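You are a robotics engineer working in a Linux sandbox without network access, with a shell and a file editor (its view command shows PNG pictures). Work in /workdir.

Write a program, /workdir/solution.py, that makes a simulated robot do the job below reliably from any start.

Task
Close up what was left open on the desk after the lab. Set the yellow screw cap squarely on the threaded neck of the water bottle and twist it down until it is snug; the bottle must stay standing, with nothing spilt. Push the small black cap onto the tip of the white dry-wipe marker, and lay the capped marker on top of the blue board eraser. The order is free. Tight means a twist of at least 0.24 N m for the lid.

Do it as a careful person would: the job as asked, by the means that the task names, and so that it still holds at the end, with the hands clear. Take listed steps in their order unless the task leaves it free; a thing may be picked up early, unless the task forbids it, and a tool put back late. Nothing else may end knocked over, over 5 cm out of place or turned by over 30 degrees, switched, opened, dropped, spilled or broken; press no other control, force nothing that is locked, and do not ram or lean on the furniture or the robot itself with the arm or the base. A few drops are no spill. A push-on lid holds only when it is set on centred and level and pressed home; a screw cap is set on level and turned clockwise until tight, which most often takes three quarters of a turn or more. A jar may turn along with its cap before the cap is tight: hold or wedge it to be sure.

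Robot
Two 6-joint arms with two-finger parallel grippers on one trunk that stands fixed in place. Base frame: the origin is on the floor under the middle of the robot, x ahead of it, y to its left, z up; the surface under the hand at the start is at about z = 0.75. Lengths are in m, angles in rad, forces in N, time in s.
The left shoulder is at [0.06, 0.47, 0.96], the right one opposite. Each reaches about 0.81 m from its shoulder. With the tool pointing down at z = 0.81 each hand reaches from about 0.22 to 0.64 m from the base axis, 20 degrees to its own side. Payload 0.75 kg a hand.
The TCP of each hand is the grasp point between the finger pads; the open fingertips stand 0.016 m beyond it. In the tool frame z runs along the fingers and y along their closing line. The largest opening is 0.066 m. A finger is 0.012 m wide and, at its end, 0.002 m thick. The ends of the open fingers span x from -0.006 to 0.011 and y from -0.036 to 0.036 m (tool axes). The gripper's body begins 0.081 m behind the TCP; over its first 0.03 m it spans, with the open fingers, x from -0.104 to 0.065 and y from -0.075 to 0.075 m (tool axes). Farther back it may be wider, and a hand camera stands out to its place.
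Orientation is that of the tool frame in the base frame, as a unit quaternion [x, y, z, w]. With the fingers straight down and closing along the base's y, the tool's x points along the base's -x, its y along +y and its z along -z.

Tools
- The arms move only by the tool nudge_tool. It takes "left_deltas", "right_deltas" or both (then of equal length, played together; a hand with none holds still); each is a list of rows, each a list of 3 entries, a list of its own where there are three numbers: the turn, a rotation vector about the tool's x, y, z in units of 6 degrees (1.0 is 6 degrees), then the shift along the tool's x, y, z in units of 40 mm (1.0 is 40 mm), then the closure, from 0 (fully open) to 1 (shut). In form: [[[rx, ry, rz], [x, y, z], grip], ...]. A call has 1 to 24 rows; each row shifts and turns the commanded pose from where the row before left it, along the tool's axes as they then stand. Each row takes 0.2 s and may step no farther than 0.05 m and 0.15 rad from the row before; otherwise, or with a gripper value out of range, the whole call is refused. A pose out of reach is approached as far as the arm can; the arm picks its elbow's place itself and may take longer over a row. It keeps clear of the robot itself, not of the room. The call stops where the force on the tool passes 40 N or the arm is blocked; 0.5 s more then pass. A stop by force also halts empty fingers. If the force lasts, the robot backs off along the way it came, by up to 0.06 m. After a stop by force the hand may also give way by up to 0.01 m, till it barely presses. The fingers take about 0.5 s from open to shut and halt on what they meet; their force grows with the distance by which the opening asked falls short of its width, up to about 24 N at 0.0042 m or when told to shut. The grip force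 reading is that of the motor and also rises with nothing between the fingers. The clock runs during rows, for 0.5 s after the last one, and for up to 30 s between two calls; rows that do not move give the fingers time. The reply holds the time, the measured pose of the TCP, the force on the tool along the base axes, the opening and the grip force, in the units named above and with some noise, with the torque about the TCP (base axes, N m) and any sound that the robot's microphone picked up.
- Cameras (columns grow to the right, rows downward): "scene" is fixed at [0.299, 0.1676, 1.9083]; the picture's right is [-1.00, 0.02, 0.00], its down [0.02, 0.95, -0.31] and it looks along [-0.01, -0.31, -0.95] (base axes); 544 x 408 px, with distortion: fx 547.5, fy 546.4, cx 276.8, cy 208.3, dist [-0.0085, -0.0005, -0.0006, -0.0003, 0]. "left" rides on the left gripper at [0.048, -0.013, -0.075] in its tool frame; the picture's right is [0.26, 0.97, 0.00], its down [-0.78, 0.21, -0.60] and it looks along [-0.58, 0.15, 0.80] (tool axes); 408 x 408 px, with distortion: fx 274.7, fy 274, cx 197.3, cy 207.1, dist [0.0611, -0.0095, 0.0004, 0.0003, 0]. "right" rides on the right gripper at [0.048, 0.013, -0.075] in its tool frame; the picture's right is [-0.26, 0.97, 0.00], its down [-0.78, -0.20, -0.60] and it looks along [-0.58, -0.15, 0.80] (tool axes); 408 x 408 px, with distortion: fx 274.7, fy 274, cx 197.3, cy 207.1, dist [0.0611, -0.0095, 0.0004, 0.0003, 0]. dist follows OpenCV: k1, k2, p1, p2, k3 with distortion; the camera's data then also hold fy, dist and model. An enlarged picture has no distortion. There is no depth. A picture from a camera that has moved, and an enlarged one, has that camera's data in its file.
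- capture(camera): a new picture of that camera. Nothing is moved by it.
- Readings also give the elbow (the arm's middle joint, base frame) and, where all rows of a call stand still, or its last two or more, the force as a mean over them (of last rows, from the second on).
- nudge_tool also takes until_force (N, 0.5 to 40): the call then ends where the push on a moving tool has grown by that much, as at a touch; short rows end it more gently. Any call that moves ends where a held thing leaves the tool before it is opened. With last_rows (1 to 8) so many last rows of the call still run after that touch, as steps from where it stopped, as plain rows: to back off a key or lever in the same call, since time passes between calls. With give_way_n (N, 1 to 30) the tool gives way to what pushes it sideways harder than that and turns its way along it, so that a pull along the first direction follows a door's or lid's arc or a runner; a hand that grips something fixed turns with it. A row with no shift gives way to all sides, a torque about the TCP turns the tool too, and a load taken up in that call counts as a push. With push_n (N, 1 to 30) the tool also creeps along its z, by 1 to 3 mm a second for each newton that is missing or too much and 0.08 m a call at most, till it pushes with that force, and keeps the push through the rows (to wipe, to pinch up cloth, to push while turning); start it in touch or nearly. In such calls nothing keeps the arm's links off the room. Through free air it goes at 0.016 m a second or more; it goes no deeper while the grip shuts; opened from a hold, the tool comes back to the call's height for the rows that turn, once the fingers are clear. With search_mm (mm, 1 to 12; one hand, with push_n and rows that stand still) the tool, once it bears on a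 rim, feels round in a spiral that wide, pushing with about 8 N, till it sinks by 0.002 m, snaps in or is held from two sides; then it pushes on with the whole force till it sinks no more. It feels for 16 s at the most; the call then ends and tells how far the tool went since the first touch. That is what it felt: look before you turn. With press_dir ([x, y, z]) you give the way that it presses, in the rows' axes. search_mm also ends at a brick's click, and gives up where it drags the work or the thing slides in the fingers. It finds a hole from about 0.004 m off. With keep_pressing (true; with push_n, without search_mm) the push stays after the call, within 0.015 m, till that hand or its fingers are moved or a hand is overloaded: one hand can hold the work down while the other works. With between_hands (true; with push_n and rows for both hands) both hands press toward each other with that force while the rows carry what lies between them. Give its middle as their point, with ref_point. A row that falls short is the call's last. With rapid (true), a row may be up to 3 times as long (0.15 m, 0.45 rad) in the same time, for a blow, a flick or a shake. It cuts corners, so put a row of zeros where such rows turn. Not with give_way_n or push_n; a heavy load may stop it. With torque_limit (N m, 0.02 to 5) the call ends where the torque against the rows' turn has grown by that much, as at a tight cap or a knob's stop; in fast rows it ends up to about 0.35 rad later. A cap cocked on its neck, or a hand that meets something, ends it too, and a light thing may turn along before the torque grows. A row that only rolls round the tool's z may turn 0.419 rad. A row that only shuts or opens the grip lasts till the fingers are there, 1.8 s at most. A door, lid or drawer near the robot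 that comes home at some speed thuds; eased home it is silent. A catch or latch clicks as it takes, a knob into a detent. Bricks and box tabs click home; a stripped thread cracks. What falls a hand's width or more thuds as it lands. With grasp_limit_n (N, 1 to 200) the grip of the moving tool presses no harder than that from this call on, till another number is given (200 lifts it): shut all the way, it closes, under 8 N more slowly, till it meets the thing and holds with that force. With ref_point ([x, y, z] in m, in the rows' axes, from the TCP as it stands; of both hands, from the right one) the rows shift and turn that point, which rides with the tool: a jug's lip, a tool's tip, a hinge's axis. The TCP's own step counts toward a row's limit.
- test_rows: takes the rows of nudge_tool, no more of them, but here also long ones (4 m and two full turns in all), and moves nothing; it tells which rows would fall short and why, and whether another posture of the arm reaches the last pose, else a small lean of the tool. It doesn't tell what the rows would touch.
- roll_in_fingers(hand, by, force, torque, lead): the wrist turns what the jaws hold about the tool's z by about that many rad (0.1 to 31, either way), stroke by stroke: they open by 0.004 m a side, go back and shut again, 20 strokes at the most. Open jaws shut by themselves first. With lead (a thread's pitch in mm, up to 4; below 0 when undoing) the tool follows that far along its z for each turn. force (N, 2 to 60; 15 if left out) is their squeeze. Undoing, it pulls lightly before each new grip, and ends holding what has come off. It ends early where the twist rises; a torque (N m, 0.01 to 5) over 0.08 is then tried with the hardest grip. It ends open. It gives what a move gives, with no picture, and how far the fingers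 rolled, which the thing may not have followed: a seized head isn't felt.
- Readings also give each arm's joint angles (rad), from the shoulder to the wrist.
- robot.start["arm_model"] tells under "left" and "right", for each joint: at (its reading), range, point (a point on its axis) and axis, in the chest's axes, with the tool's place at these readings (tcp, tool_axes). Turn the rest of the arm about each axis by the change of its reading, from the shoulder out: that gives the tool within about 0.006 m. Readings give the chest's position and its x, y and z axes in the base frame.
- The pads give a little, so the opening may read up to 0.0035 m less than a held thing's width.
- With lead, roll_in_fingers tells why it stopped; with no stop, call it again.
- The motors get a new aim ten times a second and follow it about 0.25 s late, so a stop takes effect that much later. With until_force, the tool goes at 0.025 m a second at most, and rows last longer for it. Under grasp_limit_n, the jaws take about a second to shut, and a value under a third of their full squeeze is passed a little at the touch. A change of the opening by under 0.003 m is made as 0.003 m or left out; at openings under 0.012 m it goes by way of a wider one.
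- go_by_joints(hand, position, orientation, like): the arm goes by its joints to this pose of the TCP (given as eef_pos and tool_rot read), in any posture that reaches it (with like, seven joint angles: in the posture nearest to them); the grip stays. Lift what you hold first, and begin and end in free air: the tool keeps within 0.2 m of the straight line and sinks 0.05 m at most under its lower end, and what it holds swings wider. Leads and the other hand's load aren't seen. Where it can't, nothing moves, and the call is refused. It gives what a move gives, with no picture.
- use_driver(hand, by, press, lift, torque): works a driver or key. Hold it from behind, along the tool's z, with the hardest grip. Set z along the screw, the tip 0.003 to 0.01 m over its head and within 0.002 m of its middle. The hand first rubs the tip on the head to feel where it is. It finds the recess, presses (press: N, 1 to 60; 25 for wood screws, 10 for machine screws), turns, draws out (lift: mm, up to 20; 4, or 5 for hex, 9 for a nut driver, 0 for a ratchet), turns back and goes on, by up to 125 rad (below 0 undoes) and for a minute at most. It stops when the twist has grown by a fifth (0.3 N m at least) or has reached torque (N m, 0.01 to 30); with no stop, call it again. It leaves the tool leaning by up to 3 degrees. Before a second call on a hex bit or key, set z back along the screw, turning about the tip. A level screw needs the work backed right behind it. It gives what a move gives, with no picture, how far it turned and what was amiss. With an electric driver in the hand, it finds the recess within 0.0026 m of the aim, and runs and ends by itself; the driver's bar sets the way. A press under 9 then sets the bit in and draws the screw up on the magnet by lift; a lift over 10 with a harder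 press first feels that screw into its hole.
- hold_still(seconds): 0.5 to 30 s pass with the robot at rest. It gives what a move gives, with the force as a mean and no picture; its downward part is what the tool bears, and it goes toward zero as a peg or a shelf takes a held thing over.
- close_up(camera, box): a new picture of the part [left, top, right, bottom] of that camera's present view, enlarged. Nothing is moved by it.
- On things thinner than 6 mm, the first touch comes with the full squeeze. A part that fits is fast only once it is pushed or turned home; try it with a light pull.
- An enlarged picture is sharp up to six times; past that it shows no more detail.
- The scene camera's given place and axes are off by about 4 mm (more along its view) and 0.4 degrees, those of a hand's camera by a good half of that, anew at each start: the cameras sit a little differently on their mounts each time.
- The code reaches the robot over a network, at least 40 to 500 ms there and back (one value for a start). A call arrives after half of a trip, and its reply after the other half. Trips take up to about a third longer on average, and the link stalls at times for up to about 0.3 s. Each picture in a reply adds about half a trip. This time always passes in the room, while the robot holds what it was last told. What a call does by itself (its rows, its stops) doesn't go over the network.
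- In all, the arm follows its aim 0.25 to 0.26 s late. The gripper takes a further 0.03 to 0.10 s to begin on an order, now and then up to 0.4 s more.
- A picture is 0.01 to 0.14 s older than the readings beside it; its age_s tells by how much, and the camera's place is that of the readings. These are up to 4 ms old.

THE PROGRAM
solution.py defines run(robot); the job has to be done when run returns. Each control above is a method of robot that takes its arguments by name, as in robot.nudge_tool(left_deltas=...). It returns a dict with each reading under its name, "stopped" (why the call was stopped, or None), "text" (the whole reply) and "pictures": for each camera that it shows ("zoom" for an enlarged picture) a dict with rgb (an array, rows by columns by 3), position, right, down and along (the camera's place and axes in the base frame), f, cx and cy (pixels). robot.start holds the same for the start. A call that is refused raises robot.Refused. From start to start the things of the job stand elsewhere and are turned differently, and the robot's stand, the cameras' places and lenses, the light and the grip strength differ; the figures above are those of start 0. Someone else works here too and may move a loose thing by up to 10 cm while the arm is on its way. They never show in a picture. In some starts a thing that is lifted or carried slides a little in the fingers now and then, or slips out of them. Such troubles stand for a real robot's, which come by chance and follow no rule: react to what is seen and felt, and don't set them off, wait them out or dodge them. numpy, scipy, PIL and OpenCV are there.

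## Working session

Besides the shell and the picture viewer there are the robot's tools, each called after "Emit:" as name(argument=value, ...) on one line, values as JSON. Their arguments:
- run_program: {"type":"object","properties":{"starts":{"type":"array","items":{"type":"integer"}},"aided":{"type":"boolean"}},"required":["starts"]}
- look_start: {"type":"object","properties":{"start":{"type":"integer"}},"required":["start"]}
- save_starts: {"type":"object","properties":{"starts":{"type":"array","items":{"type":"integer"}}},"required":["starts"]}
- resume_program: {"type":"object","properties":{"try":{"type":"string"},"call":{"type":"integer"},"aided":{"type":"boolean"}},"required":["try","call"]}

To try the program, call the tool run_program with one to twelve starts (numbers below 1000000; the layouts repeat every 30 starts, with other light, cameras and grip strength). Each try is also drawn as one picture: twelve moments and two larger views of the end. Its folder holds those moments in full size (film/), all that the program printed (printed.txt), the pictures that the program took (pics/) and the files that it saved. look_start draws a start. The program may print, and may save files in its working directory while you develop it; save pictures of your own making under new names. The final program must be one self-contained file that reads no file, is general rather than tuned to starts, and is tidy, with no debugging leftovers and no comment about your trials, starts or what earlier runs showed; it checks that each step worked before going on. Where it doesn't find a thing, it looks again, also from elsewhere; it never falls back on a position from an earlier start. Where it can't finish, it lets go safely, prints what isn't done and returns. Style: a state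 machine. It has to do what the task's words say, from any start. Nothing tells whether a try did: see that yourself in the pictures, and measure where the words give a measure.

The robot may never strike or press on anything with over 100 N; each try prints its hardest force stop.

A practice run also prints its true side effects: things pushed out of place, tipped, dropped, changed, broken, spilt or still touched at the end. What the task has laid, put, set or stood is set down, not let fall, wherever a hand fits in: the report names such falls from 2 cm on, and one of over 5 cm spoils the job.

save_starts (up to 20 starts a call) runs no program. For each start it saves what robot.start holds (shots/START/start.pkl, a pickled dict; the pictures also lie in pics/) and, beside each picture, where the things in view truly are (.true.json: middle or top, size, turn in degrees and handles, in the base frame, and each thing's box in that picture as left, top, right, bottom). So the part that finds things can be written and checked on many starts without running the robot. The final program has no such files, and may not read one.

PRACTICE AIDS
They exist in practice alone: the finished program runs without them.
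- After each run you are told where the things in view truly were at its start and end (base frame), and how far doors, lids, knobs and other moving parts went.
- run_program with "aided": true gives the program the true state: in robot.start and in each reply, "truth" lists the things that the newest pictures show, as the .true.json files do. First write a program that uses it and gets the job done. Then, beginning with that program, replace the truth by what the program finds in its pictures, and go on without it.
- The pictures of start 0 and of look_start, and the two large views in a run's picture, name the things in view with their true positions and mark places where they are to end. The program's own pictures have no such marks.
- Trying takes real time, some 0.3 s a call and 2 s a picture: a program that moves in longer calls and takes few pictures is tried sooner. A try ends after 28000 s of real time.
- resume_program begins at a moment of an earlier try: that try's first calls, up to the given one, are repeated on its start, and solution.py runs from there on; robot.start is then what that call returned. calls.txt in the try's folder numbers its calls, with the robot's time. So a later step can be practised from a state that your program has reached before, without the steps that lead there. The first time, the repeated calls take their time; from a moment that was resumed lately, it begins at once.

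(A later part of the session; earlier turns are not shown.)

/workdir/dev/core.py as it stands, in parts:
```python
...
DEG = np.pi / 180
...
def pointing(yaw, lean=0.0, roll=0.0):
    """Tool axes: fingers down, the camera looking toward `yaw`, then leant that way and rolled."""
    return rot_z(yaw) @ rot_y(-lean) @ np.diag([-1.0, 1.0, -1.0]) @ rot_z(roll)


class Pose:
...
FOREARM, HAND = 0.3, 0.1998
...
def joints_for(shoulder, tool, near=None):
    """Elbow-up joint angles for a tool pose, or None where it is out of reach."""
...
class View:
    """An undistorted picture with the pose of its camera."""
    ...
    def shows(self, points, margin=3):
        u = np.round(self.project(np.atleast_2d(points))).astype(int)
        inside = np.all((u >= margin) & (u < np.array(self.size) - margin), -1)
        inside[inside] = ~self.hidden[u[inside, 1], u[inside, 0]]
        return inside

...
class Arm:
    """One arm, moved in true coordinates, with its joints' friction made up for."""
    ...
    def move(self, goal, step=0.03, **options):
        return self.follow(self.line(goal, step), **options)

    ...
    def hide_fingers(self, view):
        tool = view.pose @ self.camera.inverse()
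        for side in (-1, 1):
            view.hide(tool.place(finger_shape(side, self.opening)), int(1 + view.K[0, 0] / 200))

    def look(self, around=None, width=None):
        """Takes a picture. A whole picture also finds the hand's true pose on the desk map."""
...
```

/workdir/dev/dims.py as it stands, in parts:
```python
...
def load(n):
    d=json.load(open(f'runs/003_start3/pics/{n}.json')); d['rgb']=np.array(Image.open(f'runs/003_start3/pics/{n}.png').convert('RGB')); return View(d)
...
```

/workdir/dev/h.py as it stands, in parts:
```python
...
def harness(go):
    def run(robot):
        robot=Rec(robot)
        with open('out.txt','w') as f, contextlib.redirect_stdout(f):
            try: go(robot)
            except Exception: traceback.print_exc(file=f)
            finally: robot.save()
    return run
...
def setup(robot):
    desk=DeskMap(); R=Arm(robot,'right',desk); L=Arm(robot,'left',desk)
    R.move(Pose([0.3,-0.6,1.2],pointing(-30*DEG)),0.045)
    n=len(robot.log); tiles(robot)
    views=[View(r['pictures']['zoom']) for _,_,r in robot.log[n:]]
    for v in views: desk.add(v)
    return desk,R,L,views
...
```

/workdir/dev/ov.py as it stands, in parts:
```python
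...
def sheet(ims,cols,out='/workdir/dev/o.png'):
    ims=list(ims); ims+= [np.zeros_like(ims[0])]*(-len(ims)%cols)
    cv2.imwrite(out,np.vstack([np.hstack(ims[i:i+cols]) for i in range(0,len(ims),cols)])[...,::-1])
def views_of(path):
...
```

View /workdir/dev/o.png

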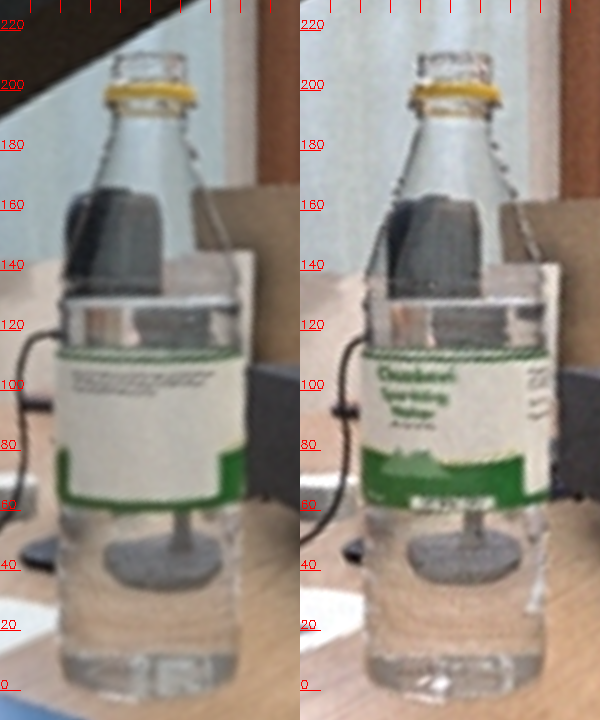

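```bash
cd /workdir/dev; ls ../shots/0 ../shots/0/pics; cat > lay.py <<'E'
import json,numpy as np,pickle,glob
def layouts():
    L={}
    for s in range(40):
        T={}
        for f in glob.glob(f'/workdir/shots/{s}/pics/*.true.json'):
            for t in json.load(open(f))['things']: T[t['name']]=t
        for k,v in T.items(): L.setdefault(s%30,{}).setdefault(k,v)
    return L
if __name__=='__main__':
    L=layouts()
    for s,T in L.items():
        g=lambda n,d=None:np.array(T[n]['centre'][:2]) if n in T else d
        sh=np.array([.035,-.035]) if s==5 else 0
        b,e,l,c=g('water bottle'),g('board eraser'),g('lid',np.array([.24,-.311])),np.array([.383,-.128])+sh
        if b is None or e is None: print(s,list(T)); continue
        a=np.radians(T['board eraser']['yaw']); R=np.array([[np.cos(a),np.sin(a)],[-np.sin(a),np.cos(a)]])
        f=lambda p:np.abs(R@(p-e)*1e3).round().astype(int)
        print(s,'B',b,'E',e,T['board eraser']['yaw'],'b-cap %d b-lid %d'%(np.linalg.norm(b-c)*1e3,np.linalg.norm(b-l)*1e3),'inE: b',f(b),'lid',f(l),'cap',f(c))
E
python3 lay.py
```

```text
../shots/0:
pics
start.pkl

../shots/0/pics:
000_left.json
000_left.png
000_left.true.json
000_right.json
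000_right.png
000_right.true.json
000_scene.json
000_scene.png
000_scene.true.json
0 B [ 0.316 -0.365] E [ 0.289 -0.225] 99.0 b-cap 246 b-lid 92 inE: b [143   5] lid [77 61] cap [ 81 108]
1 B [ 0.307 -0.205] E [ 0.41  -0.243] 61.0 b-cap 108 b-lid 125 inE: b [ 17 109] lid [142 116] cap [87 79]
2 B [ 0.318 -0.365] E [ 0.462 -0.255] -98.0 b-cap 245 b-lid 94 inE: b [129 127] lid [ 86 212] cap [115  96]
3 B [ 0.289 -0.38 ] E [ 0.385 -0.257] 37.0 b-cap 268 b-lid 84 inE: b [151  40] lid [148  44] cap [ 76 104]
4 B [ 0.265 -0.399] E [ 0.326 -0.247] 71.0 b-cap 295 b-lid 91 inE: b [164   8] lid [89 60] cap [131  15]
5 B [ 0.402 -0.335] E [ 0.317 -0.208] -30.0 b-cap 172 b-lid 126 inE: b [137  67] lid [ 33 140] cap [65 89]
6 B [ 0.366 -0.3  ] E [ 0.462 -0.257] -30.0 b-cap 172 b-lid 126 inE: b [62 85] lid [165 158] cap [133  72]
7 B [ 0.256 -0.218] E [ 0.424 -0.214] -174.0 b-cap 155 b-lid 94 inE: b [167  14] lid [193  77] cap [32 90]
8 B [ 0.301 -0.366] E [ 0.457 -0.197] -58.0 b-cap 251 b-lid 82 inE: b [ 61 222] lid [ 18 244] cap [98 26]
9 B [ 0.402 -0.24 ] E [ 0.278 -0.207] 167.0 b-cap 113 b-lid 176 inE: b [128   4] lid [ 14 110] cap [ 85 101]
10 B [ 0.459 -0.274] E [ 0.257 -0.19 ] 152.0 b-cap 164 b-lid 222 inE: b [218  21] lid [ 42 115] cap [ 82 114]
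11 B [ 0.459 -0.31 ] E [ 0.435 -0.174] 59.0 b-cap 197 b-lid 218 inE: b [104  91] lid [217  96] cap [13 68]
12 B [ 0.325 -0.288] E [ 0.412 -0.214] -55.0 b-cap 170 b-lid 88 inE: b [ 11 114] lid [ 19 197] cap [87 26]
13 B [ 0.284 -0.24 ] E [ 0.446 -0.262] -37.0 b-cap 149 b-lid 83 inE: b [143  80] lid [135 163] cap [131  69]
14 B [ 0.458 -0.33 ] E [ 0.267 -0.196] 3.0 b-cap 215 b-lid 218 inE: b [184 144] lid [ 33 113] cap [119  62]
15 B [ 0.311 -0.337] E [ 0.432 -0.214] 18.0 b-cap 221 b-lid 74 inE: b [153  80] lid [212  33] cap [20 97]
16 B [ 0.452 -0.279] E [ 0.314 -0.194] 53.0 b-cap 166 b-lid 214 inE: b [ 15 161] lid [138  11] cap [94 15]
17 B [ 0.298 -0.385] E [ 0.263 -0.173] 141.0 b-cap 270 b-lid 94 inE: b [161 143] lid [ 69 122] cap [ 65 110]
18 B [ 0.446 -0.3  ] E [ 0.431 -0.191] 39.0 b-cap 183 b-lid 205 inE: b [57 94] lid [223  26] cap [ 2 79]
19 B [ 0.253 -0.223] E [ 0.453 -0.204] -7.0 b-cap 161 b-lid 88 inE: b [196  43] lid [197 132] cap [79 67]
20 B [ 0.464 -0.267] E [ 0.419 -0.177] 48.0 b-cap 160 b-lid 228 inE: b [37 94] lid [219  43] cap [12 60]
21 B [ 0.426 -0.293] E [ 0.223 -0.2  ] 89.0 b-cap 170 b-lid 186 inE: b [ 89 205] lid [111  19] cap [ 75 159]
22 B [ 0.303 -0.348] E [ 0.393 -0.235] -61.0 b-cap 234 b-lid 72 inE: b [ 55 133] lid [  7 170] cap [98 43]
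23 B [ 0.315 -0.329] E [ 0.394 -0.213] -119.0 b-cap 212 b-lid 77 inE: b [140  13] lid [160  87] cap [69 51]
24 B [ 0.454 -0.294] E [ 0.264 -0.164] -88.0 b-cap 180 b-lid 214 inE: b [137 185] lid [146  29] cap [ 32 120]
25 B [ 0.3   -0.362] E [ 0.272 -0.187] 99.0 b-cap 248 b-lid 78 inE: b [177   0] lid [117  51] cap [ 41 119]
26 B [ 0.453 -0.249] E [ 0.273 -0.212] -32.0 b-cap 139 b-lid 221 inE: b [172  64] lid [ 24 101] cap [ 49 130]
27 B [ 0.373 -0.215] E [ 0.29  -0.136] 60.0 b-cap 87 b-lid 164 inE: b [ 27 111] lid [177  44] cap [53 77]
28 B [ 0.252 -0.422] E [ 0.339 -0.078] -140.0 b-cap 321 b-lid 111 inE: b [288 208] lid [226 115] cap [ 2 67]
29 B [ 0.357 -0.315] E [ 0.436 -0.244] -39.0 b-cap 188 b-lid 116 inE: b [ 17 105] lid [109 175] cap [114  57]
```

```bash
cd /workdir/dev; cat > t_cov.py <<'E'
from core import *
import pickle
np.set_printoptions(precision=2,suppress=True,linewidth=200)
st=pickle.load(open('../shots/0/start.pkl','rb'))
class R: start=st
A=Arm(R,'right',None)
POSES=[((0.27,-0.33,1.12),20,-15),((0.38,-0.28,1.10),120,-15),((0.38,-0.18,1.08),50,-8),((0.25,-0.18,1.12),-40,-15)]
X,Y=np.meshgrid(np.arange(0.66,0.16,-0.02),np.arange(0.08,-0.52,-0.02),indexing='ij')
out=[]
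for z in (0.76,0.949):
    n=np.zeros(X.size,int)
    for p,y,l in POSES:
        P=Pose(p,pointing(y*DEG,l*DEG)); q=joints_for(A.shoulder,P)
        if z==0.76: print(q, np.linalg.norm(P.p-HAND*P.axis-A.shoulder))
        v=View(st['pictures']['right']); v.pose=P@A.camera; A.hide_fingers(v)
        n+=v.shows(np.stack([X.ravel(),Y.ravel(),np.full(X.size,z)],-1),10)
    n=n.reshape(X.shape); out.append([''.join(str(k) if 0.36<x-y and x+y<0.68 else '.' for k,x,y in zip(*r)) for r in zip(n,X,Y)])
for x,a,b in zip(X[:,0],*out): print('%.2f'%x,a,' ',b)
E
python3 t_cov.py
```

```text
[ 0.55 -0.17  1.59  0.06  1.99  0.21] 0.465122510962434
[ 0.67  0.06  1.38 -0.26  1.73 -1.46] 0.502521481128382
[ 0.74  0.38  0.99 -0.02  1.91 -0.13] 0.5586585348221255
[ 0.84 -0.04  1.44  0.27  1.74  1.59] 0.49320540260756573
0.66 ....22223333322222233432222222   ....11111110000000000000000000
0.64 ...222222333332222334432222222   ...111111111000000010011111000
0.62 .11122222233332222344432222222   .11111111111000001122111111000
0.60 111112222233333222444433222222   111111111111111111122211111000
0.58 111111222223333224444443222222   111111122222211111222221111000
0.56 111111222222333324444443222222   111111122222211111222222111000
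0.54 111111122222333344444443222221   111111112222222223333222211000
0.52 111111112222233344444444322221   111111111222222223433222221000
0.50 111111112223333444444444322221   111111111122221234433222220000
0.48 222222222333333444444444322221   111111111122222244433322221000
0.46 222222222233334444444444332221   111111111112222144443322221100
0.44 .22232222223334444444444422221   .01111122222333444443322221110
0.42 ..2333222223344444444444322221   ..1122222222233444443322221111
0.40 ...233322222344444444443322221   ...111222222234444443332221111
0.38 ....22333222244444444333322221   ....11111222224444433332221111
0.36 .....2223322344444443333332222   .....1111122233444333332211111
0.34 ......233333334444333333332222   ......122112233433333333211112
0.32 .......33333333443333333332222   .......22222333233323333221222
0.30 ........3333333333333333332222   ........2332322223223333222222
0.28 .........333332233323333333222   .........333222221222333222111
0.26 ..........33322332223333333222   ..........32222211222332211111
0.24 ...........3333322222333333221   ...........2222222222211111111
0.22 ............333222222333333111   ............222222221111111111
0.20 .............33222222233222211   .............12222111111111111
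0.18 ..............2222222232221111   ..............2222111100000000
```

```bash
cd /workdir; cat > solution.py <<'E'
import sys; sys.path.insert(0,'/workdir/dev')
from h import *
def go(robot):
    desk,R,L,views=setup(robot)
    POSES=[((0.27,-0.33,1.12),20,-15),((0.38,-0.28,1.10),120,-15),((0.38,-0.18,1.08),50,-8),((0.25,-0.18,1.12),-40,-15)]
    for p,y,l in POSES:
        R.move(Pose(p,pointing(y*DEG,l*DEG)),0.045); print(R.look().located,R.reply['stopped'],R.reply['time'])
run=harness(go)
E
```

```text
(no output)
```

Emit:
run_program(starts=[4,22,5,11,27,28,21,37], aided=true)

```text
start 4: the program ran to its end; ended at 22 s after 13 calls; force stops 0; side effects: none; picture: runs/013_start4/film.png
truly, at the start (base frame, m): dry-wipe marker middle [0.541, -0.073, 0.758], turned -45.0 degrees; board eraser middle [0.326, -0.247, 0.764], turned 71.0 degrees; water bottle middle [0.265, -0.399, 0.856], turned -95.0 degrees; microphone mute key middle [0.264, -0.539, 0.925], slid to -0.0 (shut 0.0, open 0.002); microphone head middle [0.264, -0.539, 0.87], turned to -0.0 degrees (shut 0.0, open 35.0); monitor screen middle [0.565, -0.657, 1.033], turned to -0.0 degrees (shut 0.0, open 15.0); desk microphone middle [0.264, -0.539, 0.8], turned -45.0 degrees; kit leaflet middle [0.386, -0.442, 0.751], its own corners [[0.296, -0.453, 0.75], [0.366, -0.531, 0.751], [0.476, -0.432, 0.75], [0.406, -0.354, 0.75]], 100% lying open; phone home key middle [0.504, -0.433, 0.761], slid to -0.0 (shut 0.0, open 0.002); microphone cord middle [0.398, -0.617, 0.781]
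truly, at the end (base frame, m): dry-wipe marker middle [0.541, -0.073, 0.758], turned -45.0 degrees; board eraser middle [0.326, -0.247, 0.764], turned 71.0 degrees; water bottle middle [0.265, -0.399, 0.856], turned -95.0 degrees; marker cap middle [0.383, -0.128, 0.767], turned -45.0 degrees; lid middle [0.241, -0.311, 0.756], turned -45.0 degrees; microphone head middle [0.264, -0.539, 0.87], turned to -0.0 degrees (shut 0.0, open 35.0)
truly, parts that move: microphone mute key slides from 0 (shut) to 2 (open) mm: -0 at the start, -0 to -0 on the way, -0 at the end; microphone head turns from 0 (shut) to 35 (open) degrees: -0 at the start, -0 to -0 on the way, -0 at the end; monitor screen turns from 0 (shut) to 15 (open) degrees: -0 at the start, -0 to -0 on the way, -0 at the end; phone home key slides from 0 (shut) to 2 (open) mm: -0 at the start, -0 to -0 on the way, -0 at the end

start 22: the program ran to its end; ended at 20 s after 13 calls; force stops 0; side effects: none; picture: runs/013_start22/film.png
truly, at the start (base frame, m): dry-wipe marker middle [0.541, -0.073, 0.758], turned -45.0 degrees; board eraser middle [0.393, -0.235, 0.764], turned -61.0 degrees; water bottle middle [0.303, -0.348, 0.856], turned -56.0 degrees; microphone mute key middle [0.264, -0.539, 0.925], slid to -0.0 (shut 0.0, open 0.002); microphone head middle [0.264, -0.539, 0.87], turned to -0.0 degrees (shut 0.0, open 35.0); monitor screen middle [0.565, -0.657, 1.033], turned to -0.0 degrees (shut 0.0, open 15.0); lid middle [0.241, -0.311, 0.756], turned -45.0 degrees; desk microphone middle [0.264, -0.539, 0.8], turned -45.0 degrees; kit leaflet middle [0.386, -0.442, 0.751], its own corners [[0.296, -0.453, 0.75], [0.366, -0.531, 0.751], [0.476, -0.432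, 0.75], [0.406, -0.354, 0.75]], 100% lying open
truly, at the end (base frame, m): dry-wipe marker middle [0.541, -0.073, 0.758], turned -45.0 degrees; board eraser middle [0.393, -0.235, 0.764], turned -61.0 degrees; water bottle middle [0.303, -0.348, 0.856], turned -56.0 degrees; marker cap middle [0.383, -0.128, 0.767], turned -45.0 degrees; lid middle [0.241, -0.311, 0.756], turned -45.0 degrees; microphone mute key middle [0.264, -0.539, 0.925], slid to -0.0 (shut 0.0, open 0.002); microphone head middle [0.264, -0.539, 0.87], turned to -0.0 degrees (shut 0.0, open 35.0)
truly, parts that move: microphone mute key slides from 0 (shut) to 2 (open) mm: -0 at the start, -0 to -0 on the way, -0 at the end; microphone head turns from 0 (shut) to 35 (open) degrees: -0 at the start, -0 to -0 on the way, -0 at the end; monitor screen turns from 0 (shut) to 15 (open) degrees: -0 at the start, -0 to -0 on the way, -0 at the end; phone home key slides from 0 (shut) to 2 (open) mm: -0 at the start, -0 to -0 on the way, -0 at the end

start 5: the program ran to its end; ended at 20 s after 15 calls; force stops 0; side effects: none; picture: runs/013_start5/film.png
truly, at the start (base frame, m): dry-wipe marker middle [0.576, -0.108, 0.758], turned -45.0 degrees; board eraser middle [0.317, -0.208, 0.764], turned -30.0 degrees; water bottle middle [0.402, -0.335, 0.856], turned -14.0 degrees; microphone mute key middle [0.299, -0.575, 0.925], slid to -0.0 (shut 0.0, open 0.002); microphone head middle [0.299, -0.575, 0.87], turned to -0.0 degrees (shut 0.0, open 35.0); monitor screen middle [0.601, -0.692, 1.033], turned to -0.0 degrees (shut 0.0, open 15.0); lid middle [0.276, -0.346, 0.756], turned -45.0 degrees; kit leaflet middle [0.422, -0.478, 0.751], its own corners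 [[0.332, -0.488, 0.75], [0.402, -0.566, 0.751], [0.512, -0.467, 0.75], [0.441, -0.389, 0.75]], 100% lying open; desk microphone middle [0.299, -0.575, 0.8], turned -45.0 degrees; phone home key middle [0.539, -0.468, 0.761], slid to -0.0 (shut 0.0, open 0.002); pen middle [0.569, -0.524, 0.765], turned -42.0 degrees; microphone cord middle [0.433, -0.652, 0.781]; marker cap middle [0.418, -0.163, 0.767], turned -45.0 degrees
truly, at the end (base frame, m): dry-wipe marker middle [0.576, -0.108, 0.758], turned -45.0 degrees; board eraser middle [0.317, -0.208, 0.764], turned -30.0 degrees; water bottle middle [0.402, -0.335, 0.856], turned -14.0 degrees; marker cap middle [0.418, -0.163, 0.767], turned -45.0 degrees; lid middle [0.276, -0.346, 0.756], turned -45.0 degrees
truly, parts that move: microphone mute key slides from 0 (shut) to 2 (open) mm: -0 at the start, -0 to -0 on the way, -0 at the end; microphone head turns from 0 (shut) to 35 (open) degrees: -0 at the start, -0 to -0 on the way, -0 at the end; monitor screen turns from 0 (shut) to 15 (open) degrees: -0 at the start, -0 to -0 on the way, -0 at the end; phone home key slides from 0 (shut) to 2 (open) mm: -0 at the start, -0 to -0 on the way, -0 at the end

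start 11: the program ran to its end; ended at 20 s after 15 calls; force stops 0; side effects: none; picture: runs/013_start11/film.png
truly, at the start (base frame, m): dry-wipe marker middle [0.541, -0.073, 0.758], turned -45.0 degrees; board eraser middle [0.435, -0.174, 0.764], turned 59.0 degrees; water bottle middle [0.459, -0.31, 0.856], turned 25.0 degrees; microphone mute key middle [0.264, -0.539, 0.925], slid to -0.0 (shut 0.0, open 0.002); microphone head middle [0.264, -0.539, 0.87], turned to -0.0 degrees (shut 0.0, open 35.0); marker cap middle [0.383, -0.128, 0.767], turned -45.0 degrees; monitor screen middle [0.565, -0.657, 1.033], turned to -0.0 degrees (shut 0.0, open 15.0); desk microphone middle [0.264, -0.539, 0.8], turned -45.0 degrees; lid middle [0.241, -0.311, 0.756], turned -45.0 degrees; kit leaflet middle [0.386, -0.442, 0.751], its own corners [[0.296, -0.453, 0.75], [0.366, -0.531, 0.751], [0.476, -0.432, 0.75], [0.406, -0.354, 0.75]], 100% lying open; microphone cord middle [0.398, -0.617, 0.781]; phone home key middle [0.504, -0.433, 0.761], slid to -0.0 (shut 0.0, open 0.002)
truly, at the end (base frame, m): dry-wipe marker middle [0.541, -0.073, 0.758], turned -45.0 degrees; board eraser middle [0.435, -0.174, 0.764], turned 59.0 degrees; water bottle middle [0.459, -0.31, 0.856], turned 25.0 degrees; marker cap middle [0.383, -0.128, 0.767], turned -45.0 degrees; lid middle [0.241, -0.311, 0.756], turned -45.0 degrees; microphone mute key middle [0.264, -0.539, 0.925], slid to -0.0 (shut 0.0, open 0.002); microphone head middle [0.264, -0.539, 0.87], turned to -0.0 degrees (shut 0.0, open 35.0)
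truly, parts that move: microphone mute key slides from 0 (shut) to 2 (open) mm: -0 at the start, -0 to -0 on the way, -0 at the end; microphone head turns from 0 (shut) to 35 (open) degrees: -0 at the start, -0 to -0 on the way, -0 at the end; monitor screen turns from 0 (shut) to 15 (open) degrees: -0 at the start, -0 to -0 on the way, -0 at the end; phone home key slides from 0 (shut) to 2 (open) mm: -0 at the start, -0 to -0 on the way, -0 at the end

start 27: the program ran to its end; ended at 19 s after 13 calls; force stops 0; side effects: none; picture: runs/013_start27/film.png
truly, at the start (base frame, m): dry-wipe marker middle [0.541, -0.073, 0.758], turned -45.0 degrees; board eraser middle [0.29, -0.136, 0.764], turned 60.0 degrees; water bottle middle [0.373, -0.215, 0.856], turned 53.0 degrees; microphone mute key middle [0.264, -0.54, 0.925], slid to -0.0 (shut 0.0, open 0.002); microphone head middle [0.264, -0.54, 0.87], turned to -0.0 degrees (shut 0.0, open 35.0); lid middle [0.24, -0.311, 0.756], turned -45.0 degrees; kit leaflet middle [0.386, -0.443, 0.751], its own corners [[0.296, -0.453, 0.75], [0.366, -0.531, 0.751], [0.476, -0.432, 0.75], [0.406, -0.354, 0.75]], 100% lying open; desk microphone middle [0.264, -0.54, 0.8], turned -45.0 degrees; monitor screen middle [0.565, -0.657, 1.033], turned to -0.0 degrees (shut 0.0, open 15.0)
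truly, at the end (base frame, m): dry-wipe marker middle [0.541, -0.073, 0.758], turned -45.0 degrees; board eraser middle [0.29, -0.136, 0.764], turned 60.0 degrees; water bottle middle [0.373, -0.215, 0.856], turned 53.0 degrees; marker cap middle [0.383, -0.128, 0.767], turned -45.0 degrees; lid middle [0.24, -0.311, 0.756], turned -45.0 degrees; microphone mute key middle [0.264, -0.54, 0.925], slid to -0.0 (shut 0.0, open 0.002); microphone head middle [0.264, -0.54, 0.87], turned to -0.0 degrees (shut 0.0, open 35.0)
truly, parts that move: microphone mute key slides from 0 (shut) to 2 (open) mm: -0 at the start, -0 to -0 on the way, -0 at the end; microphone head turns from 0 (shut) to 35 (open) degrees: -0 at the start, -0 to -0 on the way, -0 at the end; monitor screen turns from 0 (shut) to 15 (open) degrees: -0 at the start, -0 to -0 on the way, -0 at the end; phone home key slides from 0 (shut) to 2 (open) mm: -0 at the start, -0 to -0 on the way, -0 at the end

start 28: the program ran to its end; ended at 26 s after 15 calls; force stops 0; side effects: none; picture: runs/013_start28/film.png
truly, at the start (base frame, m): dry-wipe marker middle [0.541, -0.073, 0.758], turned -45.0 degrees; board eraser middle [0.339, -0.078, 0.764], turned -140.0 degrees; water bottle middle [0.252, -0.422, 0.856], turned 117.0 degrees; microphone mute key middle [0.264, -0.54, 0.925], slid to -0.0 (shut 0.0, open 0.002); microphone head middle [0.264, -0.54, 0.87], turned to -0.0 degrees (shut 0.0, open 35.0); monitor screen middle [0.565, -0.657, 1.033], turned to -0.0 degrees (shut 0.0, open 15.0); lid middle [0.24, -0.311, 0.756], turned -45.0 degrees; kit leaflet middle [0.386, -0.443, 0.751], its own corners [[0.296, -0.453, 0.75], [0.366, -0.531, 0.751], [0.476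, -0.432, 0.75], [0.406, -0.354, 0.75]], 100% lying open; desk microphone middle [0.264, -0.54, 0.8], turned -45.0 degrees; phone home key middle [0.503, -0.433, 0.761], slid to -0.0 (shut 0.0, open 0.002); marker cap middle [0.383, -0.128, 0.767], turned -45.0 degrees
truly, at the end (base frame, m): dry-wipe marker middle [0.541, -0.073, 0.758], turned -45.0 degrees; board eraser middle [0.339, -0.078, 0.764], turned -140.0 degrees; water bottle middle [0.252, -0.422, 0.856], turned 117.0 degrees; lid middle [0.24, -0.311, 0.756], turned -45.0 degrees; microphone mute key middle [0.264, -0.54, 0.925], slid to -0.0 (shut 0.0, open 0.002); microphone head middle [0.264, -0.54, 0.87], turned to -0.0 degrees (shut 0.0, open 35.0)
truly, parts that move: microphone mute key slides from 0 (shut) to 2 (open) mm: -0 at the start, -0 to -0 on the way, -0 at the end; microphone head turns from 0 (shut) to 35 (open) degrees: -0 at the start, -0 to -0 on the way, -0 at the end; monitor screen turns from 0 (shut) to 15 (open) degrees: -0 at the start, -0 to -0 on the way, -0 at the end; phone home key slides from 0 (shut) to 2 (open) mm: -0 at the start, -0 to -0 on the way, -0 at the end

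start 21: the program ran to its end; ended at 20 s after 13 calls; force stops 0; side effects: none; picture: runs/013_start21/film.png
truly, at the start (base frame, m): dry-wipe marker middle [0.541, -0.073, 0.758], turned -45.0 degrees; board eraser middle [0.223, -0.2, 0.764], turned 89.0 degrees; water bottle middle [0.426, -0.293, 0.856], turned 1.0 degrees; microphone mute key middle [0.264, -0.54, 0.925], slid to -0.0 (shut 0.0, open 0.002); microphone head middle [0.264, -0.54, 0.87], turned to -0.0 degrees (shut 0.0, open 35.0); monitor screen middle [0.565, -0.657, 1.033], turned to -0.0 degrees (shut 0.0, open 15.0); desk microphone middle [0.264, -0.54, 0.8], turned -45.0 degrees; kit leaflet middle [0.386, -0.443, 0.751], its own corners [[0.296, -0.453, 0.75], [0.366, -0.531, 0.751], [0.476, -0.432, 0.75], [0.406, -0.354, 0.75]], 100% lying open; microphone cord middle [0.398, -0.617, 0.781]; lid middle [0.24, -0.311, 0.756], turned -45.0 degrees; phone home key middle [0.503, -0.433, 0.761], slid to -0.0 (shut 0.0, open 0.002); white bottle cap middle [0.301, -0.654, 0.76], turned -45.0 degrees; pen middle [0.534, -0.489, 0.765], turned -42.0 degrees; paper scrap middle [0.38, -0.663, 0.751], its own corners [[0.349, -0.644, 0.751], [0.374, -0.698, 0.751], [0.41, -0.681, 0.751], [0.385, -0.627, 0.75]], 100% lying open; blue toy car middle [0.172, -0.649, 0.762], turned -146.0 degrees; mobile phone middle [0.55, -0.479, 0.755], turned -45.0 degrees
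truly, at the end (base frame, m): dry-wipe marker middle [0.541, -0.073, 0.758], turned -45.0 degrees; board eraser middle [0.223, -0.2, 0.764], turned 89.0 degrees; water bottle middle [0.426, -0.293, 0.856], turned 1.0 degrees; marker cap middle [0.383, -0.128, 0.767], turned -45.0 degrees; lid middle [0.24, -0.311, 0.756], turned -45.0 degrees; microphone mute key middle [0.264, -0.54, 0.925], slid to -0.0 (shut 0.0, open 0.002); microphone head middle [0.264, -0.54, 0.87], turned to -0.0 degrees (shut 0.0, open 35.0)
truly, parts that move: microphone mute key slides from 0 (shut) to 2 (open) mm: -0 at the start, -0 to -0 on the way, -0 at the end; microphone head turns from 0 (shut) to 35 (open) degrees: -0 at the start, -0 to -0 on the way, -0 at the end; monitor screen turns from 0 (shut) to 15 (open) degrees: -0 at the start, -0 to -0 on the way, -0 at the end; phone home key slides from 0 (shut) to 2 (open) mm: -0 at the start, -0 to -0 on the way, -0 at the end

start 37: the program ran to its end; ended at 19 s after 11 calls; force stops 0; side effects: none; picture: runs/013_start37/film.png
truly, at the start (base frame, m): dry-wipe marker middle [0.541, -0.073, 0.758], turned -45.0 degrees; board eraser middle [0.424, -0.213, 0.764], turned -174.0 degrees; water bottle middle [0.256, -0.218, 0.856], turned 108.0 degrees; microphone mute key middle [0.264, -0.539, 0.925], slid to -0.0 (shut 0.0, open 0.002); microphone head middle [0.264, -0.539, 0.87], turned to -0.0 degrees (shut 0.0, open 35.0); lid middle [0.241, -0.311, 0.756], turned -45.0 degrees
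truly, at the end (base frame, m): dry-wipe marker middle [0.541, -0.073, 0.758], turned -45.0 degrees; board eraser middle [0.424, -0.213, 0.764], turned -174.0 degrees; water bottle middle [0.256, -0.218, 0.856], turned 108.0 degrees; lid middle [0.241, -0.311, 0.756], turned -45.0 degrees; marker cap middle [0.383, -0.128, 0.767], turned -45.0 degrees; microphone mute key middle [0.264, -0.539, 0.925], slid to -0.0 (shut 0.0, open 0.002); microphone head middle [0.264, -0.539, 0.87], turned to -0.0 degrees (shut 0.0, open 35.0)
truly, parts that move: microphone mute key slides from 0 (shut) to 2 (open) mm: -0 at the start, -0 to -0 on the way, -0 at the end; microphone head turns from 0 (shut) to 35 (open) degrees: -0 at the start, -0 to -0 on the way, -0 at the end; monitor screen turns from 0 (shut) to 15 (open) degrees: -0 at the start, -0 to -0 on the way, -0 at the end; phone home key slides from 0 (shut) to 2 (open) mm: -0 at the start, -0 to -0 on the way, -0 at the end
```

```bash
cd /workdir/dev; for s in 4 22 5 11 27 28 21 37; do echo $s $(cat ../runs/013_start$s/out.txt); done; cat > t_sv.py <<'E'
from ov import *
import os
ims=[]
for s in (4,22,5,11,27,28,21,37):
    f=f'/workdir/dev/v_013_start{s}.pkl'
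    V,T=views_of(f'/workdir/runs/013_start{s}/log.pkl'); pickle.dump((V,T),open(f,'wb'))
    if s in (4,27,37):
        st=pickle.load(open(f'/workdir/runs/013_start{s}/log.pkl','rb'))[0][2]
        ims+=[cv2.resize(st['pictures']['scene']['rgb'],(408,408))]+[v.rgb for v in V if v.cam!='scene']
sheet(ims,5)
E
python3 t_sv.py
```

```text
4 True None 6.2 True None 11.8 True None 16.2 True None 21.5
22 True None 5.2 True None 10.5 True None 14.6 True None 19.6
5 True None 5.3 True None 10.6 True None 14.6 True None 19.4
11 True None 5.5 True None 10.8 True None 14.9 True None 19.8
27 True None 4.7 True None 10.2 True None 14.1 True None 18.8
28 True None 8.5 True None 14.7 True None 19.5 True None 25.3
21 True None 4.9 True None 10.3 True None 14.5 True None 19.4
37 True None 4.6 True None 9.8 True None 13.7 True None 18.4
```

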